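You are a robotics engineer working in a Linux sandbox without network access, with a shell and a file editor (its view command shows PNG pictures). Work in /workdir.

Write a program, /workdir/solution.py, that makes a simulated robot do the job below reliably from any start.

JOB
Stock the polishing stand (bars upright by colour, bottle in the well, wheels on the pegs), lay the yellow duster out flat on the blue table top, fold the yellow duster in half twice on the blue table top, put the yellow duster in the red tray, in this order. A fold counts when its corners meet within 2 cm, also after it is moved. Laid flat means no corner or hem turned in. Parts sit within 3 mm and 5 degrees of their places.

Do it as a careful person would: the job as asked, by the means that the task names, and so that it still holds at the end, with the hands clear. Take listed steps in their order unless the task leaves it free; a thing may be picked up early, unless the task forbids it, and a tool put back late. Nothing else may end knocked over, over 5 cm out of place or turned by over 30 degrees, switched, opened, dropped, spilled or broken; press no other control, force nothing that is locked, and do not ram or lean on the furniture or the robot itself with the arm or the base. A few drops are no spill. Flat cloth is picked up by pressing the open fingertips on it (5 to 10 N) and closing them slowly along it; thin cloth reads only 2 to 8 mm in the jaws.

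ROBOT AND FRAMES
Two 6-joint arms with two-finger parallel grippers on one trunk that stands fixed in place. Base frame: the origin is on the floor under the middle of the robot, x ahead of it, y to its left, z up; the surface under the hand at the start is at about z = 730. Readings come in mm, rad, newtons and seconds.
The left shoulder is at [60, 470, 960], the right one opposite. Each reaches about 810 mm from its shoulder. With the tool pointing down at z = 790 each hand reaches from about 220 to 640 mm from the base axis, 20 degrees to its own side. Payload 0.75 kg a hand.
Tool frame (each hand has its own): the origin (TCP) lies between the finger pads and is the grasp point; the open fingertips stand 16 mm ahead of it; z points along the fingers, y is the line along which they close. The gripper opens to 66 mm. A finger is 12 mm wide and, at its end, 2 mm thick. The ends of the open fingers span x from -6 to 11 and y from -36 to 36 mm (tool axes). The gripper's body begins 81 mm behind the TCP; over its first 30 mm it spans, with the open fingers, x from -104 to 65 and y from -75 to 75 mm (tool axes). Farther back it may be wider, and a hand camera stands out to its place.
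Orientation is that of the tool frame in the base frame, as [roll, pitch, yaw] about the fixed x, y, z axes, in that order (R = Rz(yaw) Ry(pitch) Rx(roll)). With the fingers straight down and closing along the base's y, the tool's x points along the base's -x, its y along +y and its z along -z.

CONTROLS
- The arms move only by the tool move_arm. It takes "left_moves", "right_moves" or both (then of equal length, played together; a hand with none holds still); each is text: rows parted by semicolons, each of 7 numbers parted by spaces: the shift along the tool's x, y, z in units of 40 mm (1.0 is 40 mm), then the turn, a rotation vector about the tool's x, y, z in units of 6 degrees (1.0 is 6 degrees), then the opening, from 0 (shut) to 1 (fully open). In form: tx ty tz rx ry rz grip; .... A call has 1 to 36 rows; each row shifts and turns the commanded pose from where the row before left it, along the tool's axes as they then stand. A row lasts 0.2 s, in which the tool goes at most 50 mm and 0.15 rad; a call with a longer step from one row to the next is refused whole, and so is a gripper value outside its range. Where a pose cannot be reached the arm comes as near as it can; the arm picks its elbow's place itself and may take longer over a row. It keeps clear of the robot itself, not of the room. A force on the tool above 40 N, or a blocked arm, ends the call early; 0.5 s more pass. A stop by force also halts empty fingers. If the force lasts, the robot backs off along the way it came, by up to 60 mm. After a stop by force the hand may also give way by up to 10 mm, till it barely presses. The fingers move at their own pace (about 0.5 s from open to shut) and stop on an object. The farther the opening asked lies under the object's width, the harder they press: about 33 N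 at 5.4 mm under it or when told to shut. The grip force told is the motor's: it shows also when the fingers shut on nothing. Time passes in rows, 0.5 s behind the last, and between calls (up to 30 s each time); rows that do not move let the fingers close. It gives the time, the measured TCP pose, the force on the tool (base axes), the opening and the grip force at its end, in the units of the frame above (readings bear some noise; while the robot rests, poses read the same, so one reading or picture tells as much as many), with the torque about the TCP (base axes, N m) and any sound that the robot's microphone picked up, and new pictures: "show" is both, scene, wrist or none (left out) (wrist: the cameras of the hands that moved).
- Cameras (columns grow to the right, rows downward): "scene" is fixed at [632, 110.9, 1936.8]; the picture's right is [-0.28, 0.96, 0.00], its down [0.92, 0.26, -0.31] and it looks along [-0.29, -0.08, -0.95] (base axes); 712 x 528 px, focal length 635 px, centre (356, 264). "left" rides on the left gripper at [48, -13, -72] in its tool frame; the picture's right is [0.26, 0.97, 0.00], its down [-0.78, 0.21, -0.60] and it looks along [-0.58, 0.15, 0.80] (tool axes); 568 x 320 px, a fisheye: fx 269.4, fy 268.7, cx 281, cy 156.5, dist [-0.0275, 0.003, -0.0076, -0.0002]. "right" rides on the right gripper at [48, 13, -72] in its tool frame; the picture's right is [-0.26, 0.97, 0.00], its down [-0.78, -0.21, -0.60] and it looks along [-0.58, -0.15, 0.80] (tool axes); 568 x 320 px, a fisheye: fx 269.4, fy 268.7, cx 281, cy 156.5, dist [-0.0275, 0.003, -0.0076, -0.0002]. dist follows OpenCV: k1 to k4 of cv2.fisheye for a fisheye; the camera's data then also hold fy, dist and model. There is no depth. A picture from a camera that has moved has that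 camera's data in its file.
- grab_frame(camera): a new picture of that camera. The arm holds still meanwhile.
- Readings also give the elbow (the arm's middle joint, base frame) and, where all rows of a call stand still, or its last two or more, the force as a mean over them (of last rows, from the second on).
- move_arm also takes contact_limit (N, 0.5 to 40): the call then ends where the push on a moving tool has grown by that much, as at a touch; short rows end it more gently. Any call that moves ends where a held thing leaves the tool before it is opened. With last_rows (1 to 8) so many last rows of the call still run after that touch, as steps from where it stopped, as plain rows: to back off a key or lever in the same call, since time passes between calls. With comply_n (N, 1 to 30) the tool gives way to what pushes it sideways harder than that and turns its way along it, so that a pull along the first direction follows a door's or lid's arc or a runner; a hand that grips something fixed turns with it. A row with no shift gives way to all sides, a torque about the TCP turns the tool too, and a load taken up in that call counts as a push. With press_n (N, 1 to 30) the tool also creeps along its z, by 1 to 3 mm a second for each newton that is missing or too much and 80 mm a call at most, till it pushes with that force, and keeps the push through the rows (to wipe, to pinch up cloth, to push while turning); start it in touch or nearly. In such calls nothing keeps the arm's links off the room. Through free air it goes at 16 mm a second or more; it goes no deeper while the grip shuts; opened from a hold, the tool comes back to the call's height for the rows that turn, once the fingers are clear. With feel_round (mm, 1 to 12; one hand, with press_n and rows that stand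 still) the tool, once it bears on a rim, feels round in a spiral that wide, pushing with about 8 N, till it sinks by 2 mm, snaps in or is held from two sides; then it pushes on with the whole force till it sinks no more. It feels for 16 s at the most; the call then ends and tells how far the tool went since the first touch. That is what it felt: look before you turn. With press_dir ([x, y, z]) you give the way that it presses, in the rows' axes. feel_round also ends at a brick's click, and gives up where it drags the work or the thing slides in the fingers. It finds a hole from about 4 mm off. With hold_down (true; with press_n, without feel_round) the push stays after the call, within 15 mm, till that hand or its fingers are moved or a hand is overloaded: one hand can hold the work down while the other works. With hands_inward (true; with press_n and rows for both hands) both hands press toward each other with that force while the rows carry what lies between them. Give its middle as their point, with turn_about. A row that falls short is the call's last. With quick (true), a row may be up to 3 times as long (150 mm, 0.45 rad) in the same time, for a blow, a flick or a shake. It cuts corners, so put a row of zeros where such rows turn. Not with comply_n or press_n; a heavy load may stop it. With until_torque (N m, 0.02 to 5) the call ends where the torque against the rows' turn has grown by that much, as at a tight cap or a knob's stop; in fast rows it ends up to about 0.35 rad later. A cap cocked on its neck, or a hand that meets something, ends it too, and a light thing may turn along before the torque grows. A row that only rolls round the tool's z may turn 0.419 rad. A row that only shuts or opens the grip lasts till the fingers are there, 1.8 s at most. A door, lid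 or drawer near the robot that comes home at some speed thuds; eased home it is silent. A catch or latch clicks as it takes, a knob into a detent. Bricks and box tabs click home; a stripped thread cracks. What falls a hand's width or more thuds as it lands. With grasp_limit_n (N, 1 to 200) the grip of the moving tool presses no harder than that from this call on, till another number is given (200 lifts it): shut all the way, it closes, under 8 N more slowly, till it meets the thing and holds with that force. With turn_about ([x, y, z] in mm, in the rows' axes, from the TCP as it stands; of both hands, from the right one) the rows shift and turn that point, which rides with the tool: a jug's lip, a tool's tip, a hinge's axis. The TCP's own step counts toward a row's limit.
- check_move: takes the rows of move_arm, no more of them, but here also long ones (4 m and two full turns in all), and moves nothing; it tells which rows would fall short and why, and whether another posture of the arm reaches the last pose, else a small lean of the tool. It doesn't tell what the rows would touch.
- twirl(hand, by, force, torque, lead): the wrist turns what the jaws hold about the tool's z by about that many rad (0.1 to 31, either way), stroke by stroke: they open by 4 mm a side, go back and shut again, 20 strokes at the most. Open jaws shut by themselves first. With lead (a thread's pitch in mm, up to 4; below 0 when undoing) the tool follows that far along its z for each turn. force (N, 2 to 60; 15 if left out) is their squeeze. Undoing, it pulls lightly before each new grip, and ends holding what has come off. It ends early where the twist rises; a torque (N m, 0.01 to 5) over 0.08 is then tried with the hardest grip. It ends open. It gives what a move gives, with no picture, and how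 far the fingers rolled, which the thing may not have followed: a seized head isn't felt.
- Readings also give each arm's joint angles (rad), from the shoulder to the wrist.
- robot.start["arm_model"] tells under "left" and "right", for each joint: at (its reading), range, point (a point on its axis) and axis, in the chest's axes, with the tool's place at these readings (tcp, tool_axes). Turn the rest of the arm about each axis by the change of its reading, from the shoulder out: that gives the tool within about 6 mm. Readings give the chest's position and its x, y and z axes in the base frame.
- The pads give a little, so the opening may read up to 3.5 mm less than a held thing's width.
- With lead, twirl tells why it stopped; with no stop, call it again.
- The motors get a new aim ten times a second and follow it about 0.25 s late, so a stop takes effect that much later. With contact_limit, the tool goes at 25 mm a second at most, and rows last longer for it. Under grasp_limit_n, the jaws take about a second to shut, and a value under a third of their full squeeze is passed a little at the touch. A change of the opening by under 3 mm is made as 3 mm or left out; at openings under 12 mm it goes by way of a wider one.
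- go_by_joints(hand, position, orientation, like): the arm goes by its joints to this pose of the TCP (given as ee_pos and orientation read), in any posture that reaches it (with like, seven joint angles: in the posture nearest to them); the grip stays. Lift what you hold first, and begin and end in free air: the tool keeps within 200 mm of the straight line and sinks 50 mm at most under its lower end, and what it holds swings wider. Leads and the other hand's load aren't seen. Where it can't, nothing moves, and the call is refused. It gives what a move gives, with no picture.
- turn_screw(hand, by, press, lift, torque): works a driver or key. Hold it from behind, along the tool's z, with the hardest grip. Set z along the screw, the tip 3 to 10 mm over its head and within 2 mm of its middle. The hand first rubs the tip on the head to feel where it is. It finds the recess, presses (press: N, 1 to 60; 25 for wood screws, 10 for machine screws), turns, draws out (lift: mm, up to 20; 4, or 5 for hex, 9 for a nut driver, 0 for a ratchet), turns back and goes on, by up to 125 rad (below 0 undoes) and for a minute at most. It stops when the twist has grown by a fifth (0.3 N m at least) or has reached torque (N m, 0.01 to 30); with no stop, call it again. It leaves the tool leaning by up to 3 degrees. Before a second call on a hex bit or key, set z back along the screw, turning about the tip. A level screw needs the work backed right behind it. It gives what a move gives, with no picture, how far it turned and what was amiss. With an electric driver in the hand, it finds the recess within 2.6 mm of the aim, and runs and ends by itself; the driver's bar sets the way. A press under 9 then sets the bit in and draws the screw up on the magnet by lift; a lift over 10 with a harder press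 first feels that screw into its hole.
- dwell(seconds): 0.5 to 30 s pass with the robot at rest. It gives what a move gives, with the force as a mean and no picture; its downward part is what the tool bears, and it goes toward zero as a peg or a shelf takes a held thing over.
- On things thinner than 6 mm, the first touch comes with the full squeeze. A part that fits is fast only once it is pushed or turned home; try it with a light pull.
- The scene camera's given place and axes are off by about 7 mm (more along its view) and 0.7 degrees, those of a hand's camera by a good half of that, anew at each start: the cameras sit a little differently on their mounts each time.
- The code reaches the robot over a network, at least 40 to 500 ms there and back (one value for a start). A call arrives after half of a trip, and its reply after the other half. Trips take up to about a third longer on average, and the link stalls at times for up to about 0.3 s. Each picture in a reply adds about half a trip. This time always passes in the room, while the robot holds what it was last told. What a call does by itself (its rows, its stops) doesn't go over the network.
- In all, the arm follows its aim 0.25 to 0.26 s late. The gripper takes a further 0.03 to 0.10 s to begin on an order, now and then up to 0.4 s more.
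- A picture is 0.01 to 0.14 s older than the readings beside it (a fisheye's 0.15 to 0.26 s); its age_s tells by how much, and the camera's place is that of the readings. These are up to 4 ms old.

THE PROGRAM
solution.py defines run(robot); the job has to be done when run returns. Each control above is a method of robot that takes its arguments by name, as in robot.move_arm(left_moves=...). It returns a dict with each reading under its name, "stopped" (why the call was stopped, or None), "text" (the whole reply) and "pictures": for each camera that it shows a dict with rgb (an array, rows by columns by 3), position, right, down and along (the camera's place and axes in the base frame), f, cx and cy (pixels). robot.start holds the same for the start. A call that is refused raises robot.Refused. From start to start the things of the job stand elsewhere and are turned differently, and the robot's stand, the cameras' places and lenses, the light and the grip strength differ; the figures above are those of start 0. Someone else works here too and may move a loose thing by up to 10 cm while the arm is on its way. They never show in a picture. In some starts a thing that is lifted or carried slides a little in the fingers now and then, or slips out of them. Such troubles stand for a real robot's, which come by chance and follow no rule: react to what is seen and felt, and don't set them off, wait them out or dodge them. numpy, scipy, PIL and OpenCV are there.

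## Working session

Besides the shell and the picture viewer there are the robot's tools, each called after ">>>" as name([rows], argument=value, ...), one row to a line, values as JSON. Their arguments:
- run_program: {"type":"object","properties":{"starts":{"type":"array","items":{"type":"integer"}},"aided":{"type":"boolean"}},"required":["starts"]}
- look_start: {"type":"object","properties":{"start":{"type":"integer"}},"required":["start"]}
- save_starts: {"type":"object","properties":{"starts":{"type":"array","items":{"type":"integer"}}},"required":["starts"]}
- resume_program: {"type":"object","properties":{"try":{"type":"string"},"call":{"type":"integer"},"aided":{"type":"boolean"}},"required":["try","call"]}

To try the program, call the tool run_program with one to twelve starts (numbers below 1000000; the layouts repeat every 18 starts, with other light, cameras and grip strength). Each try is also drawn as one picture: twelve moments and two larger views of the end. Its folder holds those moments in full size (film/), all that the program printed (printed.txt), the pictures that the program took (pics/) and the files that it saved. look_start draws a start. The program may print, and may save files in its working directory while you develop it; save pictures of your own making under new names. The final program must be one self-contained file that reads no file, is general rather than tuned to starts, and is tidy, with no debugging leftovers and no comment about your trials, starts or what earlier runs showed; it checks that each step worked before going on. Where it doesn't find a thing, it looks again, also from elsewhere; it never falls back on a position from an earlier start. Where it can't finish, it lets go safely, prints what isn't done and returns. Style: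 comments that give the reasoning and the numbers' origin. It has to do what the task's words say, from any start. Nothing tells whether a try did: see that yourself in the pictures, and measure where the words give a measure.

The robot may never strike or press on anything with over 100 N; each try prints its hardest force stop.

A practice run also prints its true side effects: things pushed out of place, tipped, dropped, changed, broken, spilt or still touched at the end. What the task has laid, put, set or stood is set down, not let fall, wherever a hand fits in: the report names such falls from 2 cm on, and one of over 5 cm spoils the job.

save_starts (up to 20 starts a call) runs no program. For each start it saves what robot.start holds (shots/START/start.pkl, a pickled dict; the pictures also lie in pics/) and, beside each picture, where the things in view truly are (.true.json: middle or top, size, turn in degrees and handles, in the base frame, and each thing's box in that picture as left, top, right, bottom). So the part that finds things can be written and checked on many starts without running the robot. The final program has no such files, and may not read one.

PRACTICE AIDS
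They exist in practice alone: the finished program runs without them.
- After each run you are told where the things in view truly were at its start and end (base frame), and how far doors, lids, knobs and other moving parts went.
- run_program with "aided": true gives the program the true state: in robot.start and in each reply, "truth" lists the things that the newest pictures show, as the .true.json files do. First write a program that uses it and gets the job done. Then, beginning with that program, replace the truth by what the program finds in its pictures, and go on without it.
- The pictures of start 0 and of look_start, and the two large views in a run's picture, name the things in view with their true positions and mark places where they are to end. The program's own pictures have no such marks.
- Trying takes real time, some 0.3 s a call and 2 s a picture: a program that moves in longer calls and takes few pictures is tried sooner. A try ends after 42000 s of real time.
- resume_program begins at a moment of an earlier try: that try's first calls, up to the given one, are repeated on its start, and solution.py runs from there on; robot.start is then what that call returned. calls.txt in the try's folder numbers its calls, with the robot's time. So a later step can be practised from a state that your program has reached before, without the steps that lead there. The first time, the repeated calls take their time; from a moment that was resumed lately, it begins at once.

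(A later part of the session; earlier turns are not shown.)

```bash
cd /workdir; cat src/55_cloth.py; grep -n "^def \|^class " dev/folds.py; sed -n '/^def f2p/,/^def t5/p' dev/folds.py | head -90
```

```text
# ---------------------------------------------------------------- seeing the duster

SIDE = 292.0                            # of the square duster, measured in pictures of it lying flat
STEP = 2.0
BLUNT = 10.0                            # a corner that stays so far inside the square is turned in
SHORTEST_HEM = 85.0                     # on less there is no room for both hands


def cross(a, b):
    return a[..., 0] * b[..., 1] - a[..., 1] * b[..., 0]


def meeting(first, second):
    """Where two lines, a point and a direction each, cross."""
    (a, u), (b, v) = first, second
    return a + u * cross(b - a, v) / (cross(u, v) + 1e-9)


class Corner:
    """A point of the outline with the directions of the two borders that leave it."""

    def __init__(self, point, legs, bow, view):
        self.point, self.legs = point, legs
        self.inward = unit(legs[0] + legs[1])
        self.angle = np.arccos(np.clip(legs[0] @ legs[1], -1, 1))
        # How unlike the duster's own corner it is, whose hems run straight and at a right angle: 1 to 2 for those.
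        self.doubt = abs(self.angle - np.pi / 2) / (10 * DEG) + bow / 2
        # Folds make corners too, but mostly blunt ones, and their bulges are unevenly lit.
        grid = np.array([(a, b, 1) for a in range(5, 50, 3) for b in range(5, 50, 3) if a + b < 62], float)
        shade = np.log(view.colours(view.project(grid @ [[*legs[0], 0], [*legs[1], 0], at(point, 2)]), 0.5)[:, :2].mean(1) + 4)
        uneven = np.std(shade - grid @ np.linalg.lstsq(grid, shade, rcond=None)[0])
        self.chance = 1 / (1 + np.exp(max(0.0, self.angle - np.pi / 2) / (10 * DEG)) * (uneven / 0.06) ** 1.6)

    @property
    def clean(self):
        return self.doubt < 3.3

    def inside(self, depth):
        return self.point + depth * self.inward


class Hem:
    """A straight stretch of the outline from a corner on; a whole one ends at the next corner."""

    def __init__(self, start, end, side, whole, chance=1.0, doubt=0.0):
        self.start, self.end, self.whole, self.chance, self.doubt = start, end, whole, chance, doubt
        self.way, self.length = unit(end - start), norm(end - start)
        self.inward = side * left_of(self.way)


class Cloth:
    """The duster's outline on the table, counterclockwise, with a point every STEP mm."""

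    def __init__(self, view, blob, height):
        self.view = view
        contours = cv2.findContours(blob.astype(np.uint8), cv2.RETR_EXTERNAL, cv2.CHAIN_APPROX_NONE)[0]
        pixels = gaussian_filter1d(max(contours, key=len)[:, 0].astype(float), 1.0, axis=0, mode="wrap")
        pixels = self.on_edge(pixels)
        points = view.lift(pixels, height)[:, :2]
        if cross(points, np.roll(points, -1, 0)).sum() < 0:
            points = points[::-1]
        along = np.r_[0, np.cumsum(norm(points - np.roll(points, -1, 0)))]
        self.outline = np.array([np.interp(np.arange(0, along[-1], STEP), along[:-1], axis) for axis in points.T]).T
        self.area = cross(points, np.roll(points, -1, 0)).sum() / 2
        self.middle = view.lift(mask_pixels(blob).mean(0), height)[:2]
        pixels = view.project(np.c_[self.outline, np.full(len(self.outline), TABLE_Z + height)])
        columns, rows = np.rint(pixels).astype(int).T
        self.free = view.shows(pixels) & grown(view.clear, -3)[rows.clip(0, blob.shape[0] - 1),
                                                               columns.clip(0, blob.shape[1] - 1)]

    def on_edge(self, pixels):
        """Move border pixels to where the colour is half way from yellow to its surroundings."""
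        along = unit(np.roll(pixels, -2, 0) - np.roll(pixels, 2, 0))
        normals, offsets = np.c_[-along[:, 1], along[:, 0]], np.arange(-3, 3.1, 0.5)
        yellow = self.view.colours(pixels[:, None] + offsets[:, None] * normals[:, None]) @ (1.0, 0.3, -1.0)
        change = np.diff(yellow, axis=1) ** 2
        shift = change @ (offsets[1:] - 0.25) / (change.sum(1) + 1e-6)
        return pixels + gaussian_filter1d(shift, 1.0, mode="wrap")[:, None] * normals

    def corners(self):
        """The outline's convex bends, sharpest first."""
        points, span = self.outline, int(30 / STEP)
        back, ahead = unit(np.roll(points, span, 0) - points), unit(np.roll(points, -span, 0) - points)
        angles = np.arctan2(cross(ahead, back), np.sum(ahead * back, 1)) % (2 * np.pi)
        found = []
        for k in np.argsort(angles):
            around = np.arange(k - span, k + span + 1) % len(points)
            if angles[k] > 140 * DEG or angles[around].min() < angles[k] or not self.free[around[5:-5]].all():
                continue
            lines, bow = [], 0.0
            for side in (1, -1):
                leg = (k + side * np.arange(int(8 / STEP), int(60 / STEP))) % len(points)
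                leg = points[leg[self.free[leg]]] if self.free[leg].sum() > 8 else points[leg]
                axes = np.linalg.svd(leg - leg.mean(0))[2]
                lines.append((leg.mean(0), axes[0] * np.sign(axes[0] @ (leg.mean(0) - points[k]))))
                bow = max(bow, np.abs((leg - leg.mean(0)) @ axes[1]).max())
            meet = meeting(*lines)
            blunt = norm(meet - points[k])
            found.append(Corner(meet if blunt < 8 else points[k], (lines[0][1], lines[1][1]), max(bow, blunt / 3), self.view))
        return found

    def hems(self):
        """The straight stretches of the outline that begin at a corner."""
        corners, found = [corner for corner in self.corners() if corner.doubt < 4.5], []
        for corner, side in itertools.product(corners, (1, -1)):
            first = np.argmin(norm(self.outline - corner.point))
            indices = (first + side * np.arange(int((SIDE + 24) / STEP))) % len(self.outline)
            run = self.outline[indices] - corner.point
            for k in range(len(run) - 1, int(SHORTEST_HEM / STEP), -1):
                way, length = unit(run[k]), norm(run[k])
                if (np.abs(cross(run[:k], way)).max() < 4 + length / 30 and way @ corner.legs[side < 0] > np.cos(20 * DEG)
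                        and length > SHORTEST_HEM and self.free[indices[:k]].mean() > 0.8):
                    partners = [other for other in corners if norm(other.point - corner.point - run[k]) < 28
                                and norm(other.point - corner.point) > SIDE - 30]
                    if not partners or partners[0].chance < corner.chance:
                        found.append(Hem(corner.point, corner.point + run[k], side, False, corner.chance, corner.doubt))
                    if partners and side > 0:
                        # A fold across the duster has two square corners as well, so a whole hem is less sure.
                        other = partners[0]
                        chance = np.sort([corner.chance, other.chance]) @ (0.3, 0.7) - 0.15
                        found.append(Hem(corner.point, other.point, side, True, chance, max(corner.doubt, other.doubt)))
                    break
        return found

    def rectangle(self):
        """Corners of the rectangle along whose sides most of the outline runs, counterclockwise."""
        points = self.outline[self.free]
        (x, y), size, angle = cv2.minAreaRect(points.astype(np.float32))

        def misses(v):
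            local = np.abs((points - v[:2]) @ rot_z(v[2])[:2, :2])
            return (local - v[3:]).max(1)

        v = least_squares(misses, [x, y, angle * DEG, size[0] / 2, size[1] / 2], loss="cauchy",
                          f_scale=2.0, x_scale=[1, 1, 0.01, 1, 1]).x
        return v[:2] + (v[3:] * [(1, 1), (-1, 1), (-1, -1), (1, -1)]) @ rot_z(v[2])[:2, :2].T

    def frame(self):
        """That rectangle's middle, the direction of its sides that point away from the robot, and its depth and width."""
        corners = self.rectangle()
        sides = np.roll(corners, -1, 0) - corners
        k = np.argmax(unit(sides)[:, 0])
        return corners.mean(0), unit(sides[k]), norm(sides[[k, k - 1]])

    def end(self, way, width, guess, depth):
        """The middle of the duster's last `depth` mm along `way`, and the direction that this end faces.
        The duster is `width` wide there, with its middle about in line with the point `guess`."""
        points = self.outline[self.free]
        front = (points @ way).max(initial=-1e3)
        points = points[points @ way > front - depth]
        if len(points) * STEP < 0.6 * width:
            raise Lost

        def misses(v):
            local = (points - v[:2]) @ rot_z(angle_of(way) + v[2])[:2, :2]
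            return np.r_[softened(np.maximum(local[:, 0], np.abs(local[:, 1]) - width / 2), 2.0), cross(way, v[:2] - guess) / 20]

        starts = [guess + (front - 3 - guess @ way) * way + aside * left_of(way) for aside in (0, -20, 20)]
        v = min((least_squares(misses, [*start, 0.0], x_scale=[1, 1, 0.01]) for start in starts), key=lambda fit: fit.cost).x
        return v[:2], rot_z(angle_of(way) + v[2])[:2, 0]

    def beyond(self, point, way):
        """By how much the border lies past a point near it, along `way`; 0 if that border is hidden."""
        along, aside = ((self.outline[self.free] - point) @ np.c_[way, left_of(way)]).T
        near = (np.abs(along) < 30) & (np.abs(aside) < 62)
        return np.median(along[near]) if near.sum() > 8 else 0.0

    def chord(self, point, way, half_width=12.0):
        """The middle and the length of the cloth's extent along `way` through a point."""
        offsets = self.outline - point
        along = offsets[np.abs(cross(offsets, way)) < half_width] @ way
        if not along.min(initial=0) < 0 < along.max(initial=0):
            raise Lost
        back, front = np.median(along[along < 0]), np.median(along[along > 0])
        return point + (back + front) / 2 * way, front - back

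    def nearest(self, point):
        return self.outline[np.argmin(norm(self.outline - point))]

    def square(self):
        """Whether the whole square shows, its corners perhaps turned in."""
        return np.abs(sides_of(self.rectangle()) - SIDE).max() < 22

    def quad(self):
        """Where the hems would meet if they ran straight on at each corner of that rectangle."""
        corners, meets = self.rectangle(), []
        for k, corner in enumerate(corners):
            lines = []
            for other in corners[[k - 1, k - 3]]:
                way, offsets = unit(other - corner), self.outline - corner
                along, aside = offsets @ way, cross(way, offsets)
                near = (np.abs(aside) < 25) & (along > 30) & (along < 150)
                fit = least_squares(lambda v: v[0] + v[1] * along[near] / 100 - aside[near], [0, 0], loss="cauchy").x if near.any() else (0, 0)
                lines.append((corner + fit[0] * left_of(way), way + fit[1] / 100 * left_of(way)))
            meets.append(meeting(*lines))
        return np.array(meets)

    def shortfalls(self):
        """How far the outline stays from each of those points."""
        return np.array([norm(self.outline - corner).min() for corner in self.quad()])

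    def sides(self):
        """The hems of that square, less what is turned in at their ends."""
        corners, trims = self.quad(), [1.4 * short * (short > BLUNT) for short in self.shortfalls().clip(0, 35)]
        ways = unit(corners - np.roll(corners, 1, 0))
        return [Hem(corners[k - 1] + trims[k - 1] * ways[k], corners[k] - trims[k] * ways[k], 1, True,
                    1 - 0.6 * (trims[k - 1] > 0) - 0.6 * (trims[k] > 0)) for k in range(4)]

    def flat(self, blunt):
        return (self.area > 0.96 * SIDE ** 2 and np.abs(sides_of(self.rectangle()) - SIDE).max() < 14
                and self.shortfalls().max() < blunt)

    def folded(self, length):
        """Whether the outline is a neat rectangle, half the duster's side by `length`. A fold's bend takes up to 5 mm,
        and layers that miss each other by 2 cm add 1 cm or more."""
        size = np.sort(self.frame()[2])
        excess = size - (SIDE / 2, length)
        return -11 < excess.min() and excess.max() < 10 and self.area > 0.93 * size.prod() and self.shortfalls().max() < 18


def sides_of(corners):
    return norm(corners - np.roll(corners, -1, 0))


def cloth_in(view, height=2.0):
    """The duster as a picture shows it, taken to lie so high over the table; None if it doesn't show."""
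    # The arms are known only roughly by their poses. Better, all that is neither duster nor table hides something.
    known, view.clear = view.clear, np.ones_like(view.clear)
    yellow, (u, v) = view.painted("yellow"), (view.chroma - view.reference).transpose(2, 0, 1)
    view.clear = known | grown(grown(yellow | (v - u > -0.2) & (view.light > 22), 2), -2)
    found = blobs(grown(grown(yellow, 2), -2), 300)
    return Cloth(view, found[0], height) if found else None
1:def rel(w, tag):
3:def G(**k): globals().update(k)
4:def side_look(w, cloth, arm=None, sx=1, sy=1):
16:def f1b(w, cloth, gap=30., sweep=60., yaw=-8*DEG):
33:def pitched(w, arm, stations, heading, lean, way, speed=13, opening=None):
42:def f2p(w, cloth, span=60., aside=5., tab=50., top=60., land=35., low=18., spy=True, rel_mode='comb', tag='f2p'):
66:def t5(w, cloth, mode, span=52., thick=4., aside=0., spy=False, rim=False):
92:def peek(w, tag):
96:def lay_points(end, way, hang, low=9):
99:def f2c(w, cloth, h=45, part=0.5, z=7, lean1=35, pitch=0, span=46, side=1, look=True):
120:def f2d(w, cloth, inset=20, lean0=20, span=46, lays=({},), off=0.):
140:def f1c(w, cloth, pitch=0, speed=14, sweep=60, drop=0.86, x=330, quick=False, pre=0, high=25, low=9):
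153:def glide(w, arm, stations, speed=14, hold=True):
161:def f2e(w, cloth, inset=22, lean0=20, lean=-8, span=46, off=0., pitch=38, sweep=70, low=10, speed=18, yaw=15, last=None):
175:def unhand(w, a, way):
179:def t6(w, cloth, inset=22, deep=22, pitch=38, lean=-8, high=70, z=4.5, turn=0):
191:def f2r(w, cloth, inset=22, lean0=0, back=15, lift=55, z1=25, z2=22, span=46, off=0., pitch=38, sweep=70, low=10, speed=18, yaw=0, part=0.5, last=None, hang=118, look=False):
203:def lay2(w, a, h, hang, pitch=38, sweep=70, low=10, speed=18, yaw=0, last=None, lean=-3):
211:def scoop(w, cloth, inset=73, deep=22, pitch=38, lean=-8, z=4.5, gape=40):
220:def relay(w, cloth, hang=135, **k):
222:def survey(w, cloth, tag=''):
229:def dabs(w, cloth, spots=((-36, -55), (12, -55)), span=24, force=4):
236:def f2s(w, cloth, inset=12, back=15, lift=85, pull=0, z1=35, z2=11, again=0, part=0.5, hang=124, pitch=38, sweep=70, speed=18, **k):
249:def lay2(w, a, h, hang, pitch=38, sweep=130, low=10, speed=18, yaw=0, last=None, lean=-3):
257:def t7(w, cloth, less=4, gape=40, high=70, deep=35):
267:def f2t(w, cloth, inset=12, back=15, lift=78, pull=8, z1=32, z2=9, part=0.47, gape=44, hang=106, p0=20, p1=45, sweep=125, speed=18, drop=.85, comb=True, lean2=0, mid=True):
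282:def survey(w, cloth, tag='', high=110):
289:def pat(w, cloth, xs=(-32, 32), inside=20, span=50, z=12, floor=0):
def f2p(w, cloth, span=60., aside=5., tab=50., top=60., land=35., low=18., spy=True, rel_mode='comb', tag='f2p'):
    arm, (middle, ahead, size) = w.left, cloth.frame()
    end, out = cloth.end(-left_of(ahead), size[0], middle, 90)
    far, way = cloth.end(left_of(ahead), size[0], middle, 90)
    edge = cloth.nearest(end - aside * ahead)
    w.straddle(arm, edge, -out, span, 2.4)
    heading = heading_of(arm.pose); lean = np.arcsin(arm.pose.R[:2, 2] @ rot_z(heading)[:2, 0]); w.pitch = 0.; w.lean = lean
    start = tips(arm)[:2]; goal = far - aside * ahead - tab * way; run = goal - start
    note('tab', SIDE - (far - start) @ way, 'run', run, 'heading', heading / DEG, 'lean', lean / DEG)
    if spy: w.look(arm); cloth_truth(w, 'held!')
    S = lambda *rows: [(*(start + part * run), h, p) for part, h, p in rows]
    pitched(w, arm, S((0.06, 29, 0.15 * top), (0.25, 78, 0.6 * top), (0.45, 95, top)), heading, lean, way)
    if spy: w.look(arm); cloth_truth(w, 'apex!')
    pitched(w, arm, S((0.6, 90, top), (0.78, 67, top), (0.95, 38, (top + land) / 2), (1, low, land)), heading, lean, way)
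    if spy: w.look(arm); cloth_truth(w, 'down!')
    # the lower (front) finger stays
    here = arm.pose; up = here.R[:, 1] * np.sign(here.R[2, 1])
    w.play({arm: [here.moved(up * k / 2) for k in (13, 22)]}, {arm: [13, 22]})
    if spy: w.look(arm); cloth_truth(w, 'open!')
    here = arm.pose
    if rel_mode == 'comb':
        w.go(arm, here.moved(np.r_[30 * way, 6]), here.moved(np.r_[50 * way, 25]), speed=10)
    w.go(arm, hovering(arm.pose, FLIGHT), speed=15)
    return rel(w, tag)
def t5(w, cloth, mode, span=52., thick=4., aside=0., spy=False, rim=False):
```

```bash
cd /workdir; cat src/70_duster.py; cat dev/main_g.py dev/main_k5.py; ls src_old8 src_old7 2>/dev/null | head -30; ls runs 2>/dev/null | tail -3; ls
```

```text
# ---------------------------------------------------------------- spreading the duster
#
# The duster keeps a crease wherever it is bent back sharply. So a corner that may be turned in is never
# pinched, and the piece in the jaws, which can't turn over, always goes in front when the duster is laid.

X, Y = np.eye(2)
# A hem is pinched with one finger on the bare table, so that no strip is left over that could turn under.
HEM_DEPTH, HEM_END = SPAN / 2 - 3.5, 15.0
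HANG = SIDE - 14                        # of the duster below two such pinches
TRAIL = SIDE * 2 ** 0.5 - 28            # and below one such pinch
LAYER = 2.5                             # the duster's thickness
LONG_GRIP = 185.0                       # hands farther apart than this lean little, and hold most of a hem
OPEN_SHARE = 0.72                       # a duster that covers more of its area can't be lying double
TOE = 15 * DEG                          # bows the hanging duster so that its lower corners point away from the robot


class Spreader(Pincher):
    true_hem = X                        # the direction from the hem that the last lay left free, into the duster
    moves_left = 90                     # it takes about ten to spread it, but luck varies widely

    @property
    def lane(self):
        """From where to where along y the table is free between stand and tray."""
        return self.stand(box_points(*STAND_BOX))[:, 1].max(), self.tray(TRAY)[:, 1].min()

    @property
    def bed(self):
        """The middle of the duster's place: in that lane, as near as platform and table allow."""
        near = max(PLATFORM_X + 84, self.table.p[0] - TABLE_HALF[0] + 20)
        # The right arm runs out of reach when the table stands far to the left, so keep to the stand's side.
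        return np.array([near + SIDE / 2, min(self.lane[0] + SIDE / 2 + 34, np.mean(self.lane))])

    @property
    def farthest(self):
        """How far ahead the fingertips may go, for the rails on the wall."""
        return self.table.p[0] + TABLE_HALF[0] - 46

    def duster(self, height=2.0):
        """The duster's outline in a new picture from above."""
        for _ in range(3):
            view = self.look()
            cloth = cloth_in(view, height)
            if cloth:
                self.find_tray(view)
                return cloth
        raise Lost

    def within_reach(self, middle, apart, toe=0.0):
        """Whether both hands, side by side, can hold the duster so far apart about this point."""
        columns, body = self.obstacles(), hand_points(8)
        return all(any(arm.room(pose) > 0.08 and columns.clearance(pose(body)) > 10 and pose(HAND_BODY)[:, 2].min() > TABLE_Z + 15
                       for pose in reaching(arm, middle + side * apart / 2 * np.r_[Y, 0], -side * np.pi / 2,
                                            least_lean(apart), self.rolls[arm.name] - side * toe))
                   for arm, side in zip(self.arms, (1, -1)))

    def hem_grip(self, cloth, hem, exact, deeper=0.0, away=False):
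        """Both hands' poses as far apart on a hem as they can get, or None. With the hands side by side the
        hem faces the robot, or else `away` from it. An `exact` grip has both corners with the ridges along the hem."""
        stations = [HEM_END, hem.length - HEM_END]
        if not exact:
            stations += [station for trim in (20, 45, 70) for station in (HEM_END + trim, hem.length - HEM_END - trim)
                         if hem.length - trim > LONG_GRIP + 2 * HEM_END]
        options, grips = {}, []
        for arm, station in itertools.product(self.arms, stations):
            at_corner = station < 30 or hem.whole and station > hem.length - 30
            spot = cloth.nearest(hem.start + station * hem.way) + (HEM_DEPTH + deeper) * hem.inward
            turns = (-10, 0, 10) if exact else (-10, 0, 10, 80, 90, 100) if at_corner else (-20, -10, 0, 10, 20, 70, 90, 110)
            options[arm, station] = self.pinch_options(arm, spot, hem.way, turns, SPAN)
        for left, right in itertools.permutations(stations, 2):
            if (abs(left - right) > min(LONG_GRIP, hem.length - 2 * HEM_END - 1)
                    and (cross(hem.inward, hem.way) * (left - right) < 0) == away):
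                pair = self.best_pair(options[self.left, left], options[self.right, right])
                if pair:
                    grips.append((pair[0] - abs(left - right) / 20, *pair[1:]))
        return min(grips, key=lambda grip: grip[0])[1:] if grips else None

    def take_hem(self, hem, grip):
        """Pinch a hem. Returns how far apart to hold the hands, the y for their middle that keeps the duster
        in its lane, and how long it hangs."""
        note("HEM", hem.start, hem.end, hem.chance, hem.doubt)
        apart = self.pinch_both(*grip) - 5
        spare = max(0.0, SIDE - 2 * HEM_END - apart)        # of the held hem, beyond the second hand
        corner_right = norm(tips(self.right)[:2] - hem.start) < hem.length / 2
        self.true_hem = X if spare > 0.8 * SIDE or hem.whole else Y if corner_right else -Y
        return apart, self.bed[1] - spare * (0.45 if corner_right else 0.0), np.hypot(HANG, 0.7 * spare)

    def fling(self, points, apart, toe=0.0):
        """Lift what both hands hold to the first of the points, take it through the others and let go."""
        here, start = (tips(self.left) + tips(self.right))[:2] / 2, points[0]
        via = at((2 * here + start[:2]) / 3, 0.5 * (start[2] - TABLE_Z))
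        self.carry_both([via, start - 45 * UP, start], apart, toe=toe, fling=points[1:])
        self.let_go(*self.arms)

    def lay_back(self, hem, grip):
        """Take the duster by a hem that faces the robot, and lay it on its place from the far edge to the near one."""
        apart, y, length = self.take_hem(hem, grip)
        end, toe = np.array([self.bed[0] - SIDE / 2 + 30, y]), TOE * (apart > LONG_GRIP)
        run = min(265.0, self.farthest - 70 - end[0])
        while run > 200 and not self.within_reach(at(end + run * X, length + 40), apart, toe):
            run -= 5
        note("run", run, apart)
        self.fling(flinging(end, X, run - 230, run, length), apart, toe)

    def lay_forward(self, hem, grip, away):
        """Take the duster by a hem and lay it so that the opposite hem lies before the robot.

        If the held hem faces the robot, this turns the duster over, and that hem is laid back on top of it.
        """
        apart, y, length = self.take_hem(hem, grip)
        end = np.array([self.bed[0] + SIDE / 2, y])
        start = max(0.0, end[0] - self.farthest + 30)
        while start < 80 and not self.within_reach(at(end - start * X, length + 40), apart):
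            start += 5
        points = flinging(end, -X, start, 205, length)
        limit = end[0] - (0 if away else 95)
        while len(points) > 5 and not (points[-1][0] <= limit and self.within_reach(points[-1], apart)
                                       and self.within_reach(at(points[-1], 14), apart) | (not away)):
            points.pop()
        x, height = points[-1][0], points[-1][2] - TABLE_Z
        rest = [(x, 14)] if away else [(x, 0.7 * height), (x - 20, 0.4 * height), (x - 55, 26), (x - 80, 13)]
        note("run", start, apart, x, height)
        if height > 14:
            points += list(paced([points[-1], *(at((x, y), height) for x, height in rest)], 24))[1:]
        self.true_hem = X
        self.fling(points, apart)

    def facing(self, cloth, hem):
        """The turn, and the place for the duster's middle, that bring a hem before both hands; or None."""
        angle = -angle_of(hem.inward)
        outline, ends = ((points - cloth.middle) @ rot_z(angle)[:2, :2].T for points in (cloth.outline, np.array([hem.start, hem.end])))
        near = self.bed[0] - SIDE / 2 + 8 if hem.length > LONG_GRIP else PLATFORM_X + 135     # close hands lean apart
        goal = np.array([min(near - ends[0, 0], self.farthest + 10 - outline[:, 0].max()), self.lane[0] + 28 - outline[:, 1].min()])
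        reach = norm(goal + ends - self.right.shoulder[:2]).min()
        fits = goal[1] + outline[:, 1].max() < self.lane[1] + 10 and reach < 665 and abs(angle) < 75 * DEG    # more crumples it
        return (angle, goal) if fits and (abs(angle) > 10 * DEG or norm(goal - cloth.middle) > 12) else None

    def slide(self, cloth, angle, goal):
        """Press both open fingertips on the duster's middle, and turn and shift it on the table."""
        arm, parts = self.left, eased(max(abs(angle) / 0.1, norm(goal - cloth.middle) / 8))
        heading = bearing(arm, (goal + cloth.middle) / 2) - angle / 2
        for lean in np.arange(0, 37, 9) * DEG:
            path = [tips_at(at(cloth.middle + part * (goal - cloth.middle), 0), heading + part * angle, lean) for part in [0, *parts]]
            if min(arm.room(pose) for pose in [hovering(path[0], 75), *path]) > 0.02:
                break
        note("SLIDE", angle / DEG, cloth.middle, goal)
        self.touch(arm, path[0], FULL_OPEN, 4)
        self.stroke(arm, [pose.raised(tips(arm)[2] - TABLE_Z) for pose in path[1:]], FULL_OPEN, 4)
        self.go(arm, hovering(arm.pose, FLIGHT), speed=15)
        self.true_hem = X

    def trail(self, cloth, deeper, repeats):
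        """Hang the duster from one of its tips, which untangles it, and lay it out from there."""
        # It folds most easily along its threads, and those run with the hems.
        places = [(-corner.inward, [(corner.point + (HEM_END + deeper) * leg + (HEM_DEPTH + deeper) * unit(other - other @ leg * leg), leg)
                                    if corner.angle > 70 * DEG else (corner.inside(28 + deeper), leg)
                                    for leg, other in itertools.permutations(corner.legs)])
                  for corner in sorted(cloth.corners(), key=lambda corner: -corner.chance)]
        skip = max(0, repeats - 1) % 3          # taken by the same tip again, it falls the same way
        places = places[skip:] + places[:skip]
        for arm, (out, spots) in itertools.product(self.arms, places + [(X, [(cloth.middle, X), (cloth.middle, Y)])]):
            options = [option for spot, way in spots for option in self.pinch_options(arm, spot, way, (-10, 0, 10), SPAN + deeper)]
            if options:
                break
        # The tip is to go in front, and the wrist has to be able to turn it there.
        turn = self.trail_course() - angle_of(out)
        pose = min(options, key=lambda option: option[0] + abs(wrap(heading_of(option[1]) + turn + 45 * DEG)), default=(0, None))[1]
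        self.pinch(arm, pose, SPAN + deeper)
        if arm is self.left:
            self.lay_trail(-45 * DEG + np.clip(wrap(heading_of(pose) + turn + 45 * DEG), -0.8, 0.8))
        else:                           # only fetch it
            self.carry(arm, [tips(arm) + 380 * UP, at(self.bed - (60, 60), 380)])

    def trail_course(self):
        return max(42 * DEG, np.arccos(min(1.0, (self.farthest - 75 - PLATFORM_X - 130) / TRAIL)))

    def lay_trail(self, heading):
        """Lay what the left hand holds from the near right to the far left. What hangs lowest is always one of
        the duster's own corners, and that comes to lie before both hands."""
        arm, way = self.left, rot_z(self.trail_course())[:2, 0]
        end = np.array([PLATFORM_X + 130, self.bed[1] - 145]) + TRAIL * way
        start, *points = flinging(end, -way, TRAIL - 240, TRAIL - 10, TRAIL + 15)
        self.carry(arm, [at(tips(arm), max(200, tips(arm)[2] - TABLE_Z)), start - 40 * UP, start], heading, fling=points)
        self.let_go(arm)
        self.true_hem = X

    def pinning(self, point, level, way, width, step):
        """The pose with one fingertip at a point and the other `width` away along `way`, lower by `step`.
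        Without that step the hand has the axes `level`."""
        R = rot(np.arctan(step / max(width, 25)) * np.cross(UP, np.r_[way, 0])) @ level
        return Pose(point - R @ PINCH + R[:, 1] * np.sign(R[:2, 1] @ way) * width / 2, R)

    def unroll(self, spot, way, lead, thickness, turns=(0, -15, 15)):
        """Set the shut jaws down `lead` mm before a spot and slide them there. Then one fingertip pins the duster,
        and the other, a layer higher, strokes on along `way`."""
        options = [(*option, arm) for arm in self.arms
                   for option in self.pinch_options(arm, spot + 33 * way, left_of(way), turns, FULL_OPEN)]
        for _, level, arm in sorted(options, key=lambda option: option[0]):
            along = unit(level.R[:2, 1]) * np.sign(level.R[:2, 1] @ way)
            pin = spot + 25 * (way - along)
            first, last = (self.pinning(at(point, thickness), level.R, along, 0, -LAYER) for point in (pin - lead * along, pin))
            if min(arm.room(first), arm.room(hovering(first, 75))) > 0.02:
                self.park(self.other(arm))
                self.fly(arm, hovering(first, 75), opening=0)
                self.go(arm, first.raised(4), last.raised(4), speed=10)
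                self.press(arm, 4, 4 + thickness)
                pin, widths = tips(arm), np.linspace(13, FULL_OPEN, 11)
                self.stroke(arm, [self.pinning(pin, level.R, along, width, -LAYER) for width in widths], widths, 4)
                note("unroll", arm.name, pin - (0, 0, 730), tips(arm) - pin)
                self.go(arm, hovering(arm.pose, FLIGHT), speed=15)
                return
        note("unroll out of reach")

    def iron(self, cloth, corners):
        """Open corners that are turned onto the duster."""
        middle = cloth.quad().mean(0)
        for corner in corners:
            out, short = unit(corner - middle), norm(cloth.nearest(corner) - corner)
            note("IRON", corner, short)
            # The corner's tip lies twice as far in as its fold.
            self.unroll(corner - (2 * short + 15) * out, out, 0, LAYER, range(-45, 46, 15))

    def put_down(self, arm):
        """Lay what one hand holds on the duster's place, clear of stand and tray, and let go."""
        end = self.bed - (SIDE / 2 - 30, 95)
        try:
            if holding(arm) and tips(arm)[2] > TABLE_Z + 60:
                if arm is self.left:
                    return self.lay_trail(None)
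                self.carry(arm, [at(end + step * X, height) for step, height in ((190, 300), (120, 220), (20, 60), (0, 12))],
                           heading_of(arm.pose))
        except Lost:
            pass
        self.let_go(arm)

    def release(self):
        """Put down whatever the hands hold, and take them out of the picture. The left has more reach and goes last."""
        if holding(self.left) and self.right.width < 16:
            self.let_go(self.right)
            self.park(self.right)
        for arm in sorted(self.arms, key=holding):
            if arm.width < 16:
                self.put_down(arm)
            self.park(arm)

    def likely_hems(self, cloth, last, sheet):
        """The hems worth pinching after the lay `last`, the most promising first."""
        opened = cloth.area > OPEN_SHARE * SIDE ** 2
        # Where that lay should have left a true hem, it may look less like one.
        trust = {"O": 0.6, "F": 0.6, "W": 0.2}.get(last, 0.0)
        # If the duster has come out short, the hem that was held is the one that lies turned in.
        suspect = opened and last in ("W", "L") and not (sheet and cloth.frame()[2][0] > SIDE - 8)

        def merit(hem):
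            place = -1 if suspect and hem.inward[0] > 0.7 else hem.inward @ (self.true_hem * (not suspect, 1))
            return 2 * place + 4 * hem.chance + 3 * hem.whole + min(hem.length, SIDE - 10) / 12 - max(hem.doubt, 2.5)

        # On an open duster any long hem is a better bet than to begin anew.
        hems = [hem for hem in (cloth.sides() if sheet else cloth.hems()) if opened and hem.length > LONG_GRIP
                or hem.chance + trust * (hem.inward @ self.true_hem > 0.5) > 0.58]
        return sorted(hems, key=merit, reverse=True)

    def next_move(self, cloth, done):
        """A letter for the move that the duster needs next, and that move. `done` has the letters so far:
        Trail, Walk along a part of a hem, Lay by a whole hem, Forward, Over, Iron, Rotate, and ! where one failed."""
        failures, share = done[-6:].count("!"), cloth.area / SIDE ** 2
        lays = "".join(letter for letter in done.split("T")[-1] if letter in "WLFO")
        opened, turned, deeper = share > OPEN_SHARE, lays.endswith(("O", "F")), 3.0 * (failures % 3)
        anew = "T", lambda: self.trail(cloth, 2 * deeper, done[len(done.rstrip("T!")):].count("T"))
        # A duster that lies double passes for a smaller one, and a lay by its corners only clamps the layers.
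        doubled = lays.endswith("LL") and not opened
        if not (done or opened) or doubled or len(lays) + failures >= (14 if opened or turned else 7 if share > 0.6 else 4):
            return anew
        sheet = share > 0.85 and cloth.square()
        if (sheet or turned) and not done.endswith("I"):
            corners = [corner for corner, short in zip(cloth.quad(), cloth.shortfalls())
                       if BLUNT <= short < 45 and (sheet or corner[0] < cloth.middle[0])]
            if corners:
                return "I", lambda: self.iron(cloth, corners)
        # A corner that ironing hasn't opened is turned under. If a fling doesn't free it, it has to come on top.
        since = done.replace("O", "T").split("T")[-1]
        over = sheet and since.count("LI") + since.count("WI") > 1
        hems = self.likely_hems(cloth, lays[-1:], sheet)
        for hem in hems:
            for away, exact in itertools.product((False, True), (True, False) if hem.whole else (False,)):
                if away and not (hem.whole or opened and hem.length > LONG_GRIP + 2 * HEM_END):
                    continue
                grip = self.hem_grip(cloth, hem, exact, deeper, away)
                if grip and (away or over):
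                    return "F" if away else "O", lambda: self.lay_forward(hem, grip, away)
                if grip:
                    return "L" if hem.whole else "W", lambda: self.lay_back(hem, grip)
                if hem.whole and not exact and hem.inward[0] > 0.8 and not done.endswith("R") and self.facing(cloth, hem):
                    return "R", lambda: self.slide(cloth, *self.facing(cloth, hem))
        for hem in hems if "R" not in done[-2:] else ():
            if self.facing(cloth, hem):
                return "R", lambda: self.slide(cloth, *self.facing(cloth, hem))
        return anew

    def spread(self):
        """Lay the duster out flat. Returns its outline.

        Trailed, it shows a corner with a stretch of its hems. Held there and at a point of one hem, it hangs
        with that corner's other hem free, and so that shows whole when it is laid. By that it is laid out.
        """
        done = ""
        while self.moves_left > 0:
            self.moves_left -= 1
            try:
                cloth = self.duster()
                cloth_truth(self, "SPREAD?")
                note("RECT", cloth.frame()[2], cloth.shortfalls(), cloth.area ** .5, [(round(float(k.doubt), 1), round(float(k.chance), 1)) for k in cloth.corners() if k.doubt < 4.5], [(round(h.length), h.whole) for h in cloth.hems()])
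                self.done = done  # dbg
                checkpoint(self)
                # A corner that has been ironed open stands up a little, and so looks shorter.
                if cloth.flat(BLUNT + 4 * done.endswith("I")):
                    note("FLAT")
                    return cloth
                letter, move = self.next_move(cloth, done)
                done += letter
                note("DOING", done)
                move()
            except Lost:
                done += "!"
                note("LOST", done, [l.split(", in ")[1] for l in traceback.format_exc().split("\n") if ", in " in l][1:])
            self.release()
        raise Failed("the duster could not be laid out flat")
import resource
PEEK = True
LIMIT = 72 * 60
_next = Spreader.next_move
def _limited(self, cloth, done):
    if time.time() - _STATE['w0'] > LIMIT: raise Failed('time')
    return _next(self, cloth, done)
Spreader.next_move = _limited
def run(robot):
    path = resumed(robot)
    w = restore(Folder, robot, path) if path else Folder(Spy(robot))
    try:
        if not path:
            w.calibrate(); w.find_tray(w.look()); note('STOCKED', see_to_stand(w)); checkpoint(w)
        note('bed', w.bed, 'RSS', resource.getrusage(0).ru_maxrss // 1024)
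        w.moves_left = 200
        while time.time() - _STATE['w0'] < LIMIT - 15 * 60:
            note('DUSTER', see_to_duster(w))
        note('STAND', see_to_stand(w), 'RSS', resource.getrusage(0).ru_maxrss // 1024)
    except Exception:
        note(traceback.format_exc())
def run(robot):
    w = restore(Folder, robot, resumed(robot))
    try:
        job = queued(); cloth = rel(w, 'start')
        exec(job, globals(), dict(w=w, c=cloth))
    except Exception:
        note(traceback.format_exc())
src_old7:
00_head.py
10_arm.py
20_vision.py
30_world.py
40_parts.py
45_room.py
50_stock.py
55_cloth.py
60_hands.py
70_duster.py
80_fold.py

src_old8:
00_head.py
10_arm.py
20_vision.py
30_world.py
40_parts.py
45_room.py
50_stock.py
55_cloth.py
60_hands.py
70_duster.py
80_fold.py
src
124_start69
124_start71
124_start79
__pycache__
b.sh
build.py
dev
kin0.py
mont.py
pics
runs
shots
sim
solution.py
src
src_old1
src_old10
src_old2
src_old3
src_old4
src_old5
src_old6
src_old7
src_old8
src_old9
start0
v
zoom.py
```

```bash
cd /workdir; cat src_old10/80_fold.py | sed -n 1,140p; cat dev/debug.py; sed -n 1,41p dev/folds.py; cat dev/fq.sh dev/o.sh
```

```text
# ---------------------------------------------------------------- folding, and the tray

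HALF = SIDE / 2
SPINE_SPAN = 46.0                       # a pinch this wide bends the duster sharply where the first fold is to be
OUTSIDE = 7.0                           # a finger that is to catch an edge sets down so far from it, for the camera's error


class Folder(Spreader):

    def fold_across(self, cloth):
        """The first fold. Both hands lift the duster by its middle line, so that the halves hang down evenly
        and no corner is bent in the jaws. Then they draw it forward onto the table, with the hems trailing."""
        middle, ahead, _ = cloth.frame()
        corners = cloth.quad()
        right, left = (corners[np.argsort(side * corners @ left_of(ahead))[:2]].mean(0) for side in (1, -1))
        across = unit(left - right)
        centre, width = cloth.chord((left + right) / 2, across, 24)
        pair = self.best_pair(*(self.pinch_options(arm, centre + side * (width / 2 - 8) * across, across, (0,), SPINE_SPAN)
                                for arm, side in zip(self.arms, (1, -1))))
        if not pair:
            self.slide(cloth, -angle_of(ahead), self.bed - (5, 8))
            raise Lost
        # A little tension, and the slack that the duster lay with, keep the fold straight between the hands.
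        apart = self.pinch_both(*pair[1:], SPINE_SPAN, together=True) + 4 + np.clip(0.7 * (SIDE - width), 0, 6)
        hang, end = HALF - SPINE_SPAN / 2 + 3, np.array([PLATFORM_X + 278, self.bed[1] - 5])
        # The hems touch down at once and are swept 60 mm along the table, so that they can't turn under.
        # Then the hands come down on the arc on which a chain that drags on the table is just taut.
        start = end - (hang + 60) * X
        lay = [(hang + 48, hang + 2), (hang, 0.86 * hang), (0.72 * hang, 0.72 * hang), (0.45 * hang, 0.56 * hang),
               (0.2 * hang, 0.32 * hang), (3, 22), (0, 9)]
        self.carry_both([at(middle, 0.6 * hang), at(middle, hang + 25), at(start, hang + 25)], apart, 15)
        self.carry_both([at(end - step * X, height) for step, height in lay], apart, 14)
        self.let_go(*self.arms)

    def straddle(self, arm, edge, inward, span, thickness):
        """Take all the layers at an edge: one finger pins them, while the other comes from outside and
        pushes them up into a ridge. A pinch from above would get the top layer only."""
        level = self.pinch_pose(arm, edge + (span / 2 - OUTSIDE) * inward, left_of(inward), span=span)
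        if level is None:
            raise Lost
        # The inner finger stands on the pressed layers, and the outer one has to graze the table all the same.
        pin = at(edge + (span - OUTSIDE) * inward, thickness)
        pose = self.pinning(pin, level.R, -inward, span, thickness)
        self.touch(arm, pose, span, PRESS)
        pin, widths = pin + arm.pose.p - pose.p, closing(span, 5)
        self.stroke(arm, [self.pinning(pin, level.R, -inward, max(width, 6), thickness) for width in widths], widths, PRESS)
        note("pinched", arm.name, pin - (0, 0, 730), tips(arm) - pin, arm.width)
        self.check_hold(arm)

    def fold_along(self, cloth):
        """The second fold: the left hand brings the strip's left end onto its right end."""
        arm, (middle, ahead, size) = self.left, cloth.frame()
        end, out = cloth.end(left_of(ahead), size[0], middle, 90)
        self.straddle(arm, cloth.nearest(end), -out, 60, 2.4)
        # The distance to the free end tells how much of the strip's length is in the jaws.
        end, way = self.duster().end(-out, size[0], middle, 90)
        start, heading = tips(arm)[:2], heading_of(arm.pose)
        tab = SIDE - (end - start) @ way
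        note("tab", tab)
        # Some 90 mm are free between the jaws and the fold. On a higher arc the resting half would be dragged.
        run = -(SIDE - 2 * tab) * out
        self.carry(arm, [at(start + part * run, height) for part, height in ((0.06, 29), (0.25, 78), (0.45, 98), (0.6, 93))], heading, 13)
        # It may have slid all the same, so the rest of the way goes by a new look at its end.
        end, way = self.duster().end(-out, size[0], middle, 60)
        start, turn = tips(arm)[:2], wrap(angle_of(way) - angle_of(-out))
        run = end - (tab + 2) * way - start
        note("end", end, turn / DEG, run)
        self.carry(arm, [at(start + part * run, height) for part, height in ((0.45, 67), (0.88, 36), (1, 16))], heading + turn, 13)
        # The rear finger stays, and the front one makes room for the end to unroll.
        parts = np.linspace(0.25, 1, 4)
        self.play({arm: [arm.pose.moved(part * np.r_[20 * way, 6]) for part in parts]}, {arm: np.maximum(13, 40 * parts)})
        self.go(arm, hovering(arm.pose, FLIGHT), speed=15)
        # That end stays curled from the jaws: stroke it out, at its middle and near the loose corners.
        self.release()
        packet = self.duster()
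        cloth_truth(self, "= curled")
        end, way = packet.end(way, size[0], packet.frame()[0], 60)
        for aside, back in ((25, 85), (-45, 75)):
            self.unroll(end + aside * left_of(way) - back * way, way, 15, 4 * LAYER)

    def into_tray(self, cloth):
        """Take the packet by the edge of its last fold, and lay it in the tray with that edge in front."""
        arm, (middle, ahead, size) = self.left, cloth.frame()
        edge, out = cloth.end(left_of(ahead), size[0], middle, 60)
        self.straddle(arm, cloth.nearest(edge), -out, 52, 4.0)
        self.find_tray(self.look())
        way, start = self.tray.R[:2, 1], tips(arm)[:2]
        end, heading = self.tray.p[:2] + 44 * way, heading_of(arm.pose) + angle_of(way) - angle_of(out)
        # Hung up, the layers would shift on each other. So the packet is drawn over the rim.
        self.carry(arm, [at(start + 5 * out, 50), at(end - 130 * way, 70), at(end - 50 * way, 60), at(end - 10 * way, 35), at(end, 20)],
                   heading, 12)
        # The ridge in the jaws has shifted them too. That goes back if one finger pins them while the other lets it down.
        self.press(arm, PRESS, 10)
        pin, level, widths = tips(arm) - np.r_[arm.width / 2 * way, 0], arm.pose.R, np.linspace(13, 43, 8)
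        self.stroke(arm, [self.pinning(pin, level, way, width, 0.0) for width in widths], widths, PRESS)
        self.go(arm, hovering(arm.pose, FLIGHT), speed=15)

    def in_tray(self, cloth):
        return np.abs(self.tray.inv()(np.c_[cloth.outline, np.zeros(len(cloth.outline))])[:, :2]).max() < TRAY_HALF

    def fold_and_stow(self, cloth):
        """Take the flat duster through both folds and into the tray. False if it has to be spread anew."""
        # Each step with the height at which the outline then lies, and the test that it has to pass.
        steps = [(self.fold_across, 2 * LAYER, lambda cloth: cloth.folded(SIDE)),
                 (self.fold_along, 3 * LAYER, lambda cloth: cloth.folded(HALF)),
                 (self.into_tray, 3 * LAYER + TRAY_FLOOR, lambda cloth: cloth.folded(HALF) and self.in_tray(cloth))]
        as_before = lambda cloth: cloth.flat(BLUNT + 4)
        for step, height, worked in steps:
            for _ in range(4):
                try:
                    step(cloth)
                except Lost:
                    note("LOST", step.__name__, [l.split(", in ")[1] for l in traceback.format_exc().split("\n") if ", in " in l][1:])
                    pass
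                self.release()
                cloth = self.duster(height)
                report(self, step.__name__, cloth, worked(cloth))  # dbg
                if worked(cloth) or not as_before(cloth):
                    break
            if not worked(cloth):
                return False
            as_before = worked
        return True
import pickle, time, traceback
np.set_printoptions(suppress=True, precision=1, linewidth=220)
_OUT = open('out.txt', 'w')
_STATE = {'n': 0, 't': 0, 'log': [], 'w0': time.time()}
def note(*words):
    print('[%d %.0fs %.0fw]' % (_STATE['n'], _STATE['t'], time.time() - _STATE['w0']), *[('%.2f' % w if isinstance(w, float) else w) for w in words], file=_OUT, flush=True)
class Spy:
    def __init__(s, robot): s.r = robot; s.start = robot.start; s.Refused = robot.Refused; s.truth = robot.start.get('truth')
    def __getattr__(s, name):
        def call(**k):
            r = getattr(s.r, name)(**k); _STATE['n'] += 1; _STATE['t'] = r.get('time', _STATE['t'])
            if r.get('truth'): s.truth = r['truth']
            s.last = r
            if r.get('stopped'): note('STOP', r['stopped'][:70])
            ex = [l for l in r['text'].split('\n') if not l.startswith(('time', 'left_', 'right_', 'chest', 'left joints', 'right joints', 'taken', 'stopped', 'stops so far'))]
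            if ex: note('TEXT', ' / '.join(ex)[:200])
            return r
        return call
_look = World.look
def _spy_look(self, arm=None):
    v = _look(self, arm)
    d = dict(rgb=v.rgb.astype(np.uint8), lens=v.lens.__dict__, p=v.pose.p, R=v.pose.R, clear=np.packbits(v.clear), ref=v.reference, name=arm.name if arm else 'scene',
             truth=getattr(self.robot, 'truth', None), hands={a.name: (a.pose.p, a.pose.R, a.width) for a in self.arms}, given={k: self.given[k] + self.errors[k] for k in ('stand', 'table') if k in self.given})
    pickle.dump(d, open('v%03d.pkl' % _STATE['n'], 'wb'))
    v.number = _STATE['n']
    return v
World.look = _spy_look
def save_world(w, f='world.pkl'):
    pickle.dump(dict(errors=w.errors, given={k: (v.p, v.R) if isinstance(v, Pose) else v for k, v in w.given.items()}, refs=w.references), open(f, 'wb'))
class _P(pickle.Pickler):
    def persistent_id(s, o):
        if isinstance(o, Pose): return ('Pose', o.p, o.R)
        if isinstance(o, Part): return ('Part', o.colour, o.pose.p, o.pose.R)
        if isinstance(o, Arm): return ('Arm', o.name)
        if isinstance(o, (View, Matches, Spy)): return ('none',)
        return None
def checkpoint(w, tag=''):
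    note('CHECKPOINT', tag)
    d = {k: v for k, v in w.__dict__.items() if k not in ('robot', 'sightings', 'left', 'right', 'arms')}
    _P(open('ck%03d.pkl' % _STATE['n'], 'wb')).dump(dict(w=d, arms={a.name: a.__dict__ for a in w.arms}, n=_STATE['n'], truth=w.robot.truth))
def restore(cls, robot, path):
    w = cls.__new__(cls); w.robot = Spy(robot); w.left = Arm.__new__(Arm); w.right = Arm.__new__(Arm); w.arms = (w.left, w.right); w.sightings = []
    class U(pickle.Unpickler):
        def persistent_load(s, i): return Pose(i[1], i[2]) if i[0] == 'Pose' else getattr(w, i[1]) if i[0] == 'Arm' else Part(i[1], Pose(i[2], i[3])) if i[0] == 'Part' else None
    d = U(open(path, 'rb')).load(); w.__dict__.update(d['w'])
    for k, v in d['arms'].items(): getattr(w, k).__dict__.update(v)
    _STATE['n'] = d['n']
    if not w.robot.truth: w.robot.truth = d['truth']
    return w
def resumed(robot):
    """The checkpoint, of those named in dev/resume.txt, that fits the state in which this run begins."""
    if robot.start['time'] < 0.5: return None
    class U(pickle.Unpickler):
        def persistent_load(s, i): return i
    def miss(path):
        d = U(open(path, 'rb')).load()
        return sum(norm(d['arms'][n]['read_pose'][1] - robot.start[n + '_ee_pos']) for n in ('left', 'right'))
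    paths = ['/workdir/runs/' + l.strip() for l in open('/workdir/dev/resume.txt') if l.strip()]
    best = min(paths, key=miss); note('resumed', best, miss(best))
    return best
def true(w, name): return [t for t in (w.robot.truth or []) if t['name'] == name]
def cloth_truth(w, tag=''):
    if tag in ('tent', 'sheet', 'laid') or tag.endswith('!'): w.look()
    t = true(w, 'yellow duster')
    if not t: note(tag, 'no cloth truth'); return None
    c = np.array(t[0]['own_corners']); c[:, 2] -= 730
    note(tag, 'CLOTH', c.astype(int).tolist(), 'top', t[0]['top_z'] - 730, 'open', t[0].get('lies_open'))
    return c
def report(w, tag, cloth, ok=None):
    t = true(w, 'yellow duster'); m, ahead, size = cloth.frame()
    words = [np.round(size), 'short %d' % cloth.shortfalls().max(), 'fill %.3f' % (cloth.area / size.prod()), round(angle_of(ahead) / DEG), ok]
    if t:
        t = t[0]; c = np.array(t['own_corners']) - (0, 0, 730)
        local = np.c_[(c[:, :2] - m) @ np.array([ahead, left_of(ahead)]).T, c[:, 2]]
        gaps = [(round(norm(c[i] - c[j])), round(norm((c[i] - c[j])[:2]))) for i in range(4) for j in range(i) if norm(c[i] - c[j]) < 120]
        words = [np.round(local).astype(int).tolist(), 'top', round(t['top_z'] - 730), 'GAP', gaps if len(gaps) < 3 else np.max(gaps, 0)] + words
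    note('=', tag, *words); checkpoint(w)
    if ok is not None and PEEK and size.min() < 175 and size.min() > 130 and (size.max() < 175 or size.max() > 275):
        ys = (19, -16, -51) if size.max() < 200 else (104, 69, 34, -66, -101, -136)
        a = w.left; ns = []
        for y in ys:
            poses = [tips_at(at(m - 15 * ahead + y * left_of(ahead), 105), angle_of(ahead), -15 * DEG, -p * DEG) for p in (0, 5, 10, 15, 20, 25, 30)]
            pose = next((p for p in poses if a.room(p) > 0.03), None)
            if pose is None: note('no survey'); continue
            w.fly(a, pose, opening=66); ns.append(w.look(a).number)
        note('SURVEY', tag, ns); w.park()
PEEK = False
def rel(w, tag):
    w.release(); cloth = w.duster(); report(w, tag, cloth); return cloth
def G(**k): globals().update(k)
def side_look(w, cloth, arm=None, sx=1, sy=1):
    """low views of the corner stack"""
    arm = arm or w.left
    m, ahead, size = cloth.frame(); corner = m + sx * size[0] / 2 * ahead + sy * size[1] / 2 * left_of(ahead)
    for yaw, lean, back, h in ((-135, -10, -10, 50),):
        way = rot_z(yaw * DEG)[:2, 0]
        pose = tips_at(at(corner - back * way, h), angle_of(way), lean * DEG)
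        gap = w.obstacles().clearance(pose(hand_points(66)))
        note('side', yaw, lean, arm.room(pose), gap)
        if arm.room(pose) > 0.02 and gap > 5:
            w.fly(arm, pose, opening=66); w.look(arm)
    w.go(arm, hovering(arm.pose, FLIGHT)); w.park()
def f1b(w, cloth, gap=30., sweep=60., yaw=-8*DEG):
    middle, ahead, _ = cloth.frame()
    corners = cloth.quad()
    right, left = (corners[np.argsort(side * corners @ left_of(ahead))[:2]].mean(0) for side in (1, -1))
    across = unit(left - right)
    centre, width = cloth.chord((left + right) / 2, across, 24)
    pair = w.best_pair(*(w.pinch_options(arm, centre + side * (width / 2 - 8) * across, across, (0,), SPINE_SPAN)
                            for arm, side in zip(w.arms, (1, -1))))
    apart = w.pinch_both(*pair[1:], SPINE_SPAN, together=True) + 4 + np.clip(0.7 * (SIDE - width), 0, 6)
    hang, end = HALF - SPINE_SPAN / 2 + 3, np.array([PLATFORM_X + 110, 7 + np.clip(90, w.lane[0] + HALF + 30, w.lane[1] - HALF - gap)]); X = rot_z(yaw)[:2, 0]
    start = end + (hang + sweep) * X
    lay = [(hang + sweep - 12, hang + 2), (hang, 0.86 * hang), (0.72 * hang, 0.72 * hang), (0.45 * hang, 0.56 * hang),
           (0.2 * hang, 0.32 * hang), (3, 22), (0, 9)]
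    w.carry_both([at(middle, 0.6 * hang), at(middle, hang + 25), at(start, hang + 25)], apart, 15, yaw=yaw)
    w.carry_both([at(end + step * X, height) for step, height in lay], apart, 14, yaw=yaw)
    w.let_go(*w.arms)
    return rel(w, 'f1b')
def pitched(w, arm, stations, heading, lean, way, speed=13, opening=None):
    """stations: x, y, height, pitch (deg, hand leading along way)"""
    sign = -np.sign(cross(rot_z(heading)[:2, 0], way))
    rows = paced([(*tips(arm), 1.5 * w.pitch, w.lean), *((x, y, TABLE_Z + h, 1.5 * p, min(lean, 5 * DEG)) for x, y, h, p in stations)], speed)[1:]; w.lean = min(lean, 5 * DEG)
    path = [tips_at(r[:3], heading, r[4], sign * r[3] / 1.5 * DEG) for r in rows]
    columns, body = w.obstacles(), hand_points(opening or 8)
    note('path room', min(arm.room(p) for p in path), 'gap', min(columns.clearance(p(body)) for p in path), 'low', min(p(HAND_BODY)[:, 2].min() for p in path) - TABLE_Z)
    w.pitch = stations[-1][3]
    return w.play({arm: path}, None if opening is None else {arm: opening})
#!/bin/sh
# compact fold log of a run
cd /workdir; for d in runs/$1_start*; do echo "## ${d#*start}"; grep -E '\] (= |LOST (fold|into)|FLAT|Trace|SURVEY|held [0-9.]+( \[|$))' $d/out.txt | sed -E 's/ [0-9]+s [0-9]+w\]//; s/^\[//; s/, /,/g; s/fold_across/F1/; s/fold_along/F2/; s/into_tray/TR/; s/unpatted/un/; s/ fill 0?/ /; s/short /s/; s/(held [0-9.]+).*/\1/; s/\. +/ /g;s/\.\]/]/' | grep -v SURVEY | awk '/FLAT|held/{printf "%s ", $0; next}{print}'; done
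#!/bin/sh
cd /workdir; date +%H:%M; for d in $(ls -d runs/* | tail -${1:-1}); do echo $d; grep -v -E 'CHECKPOINT|pressed|resumed|= start' $d/out.txt | sed -E 's/ [0-9]+s [0-9]+w\]//; s/, /,/g; s/ open [0-9.]+//; s/CLOTH //' | cut -c1-190; done
```

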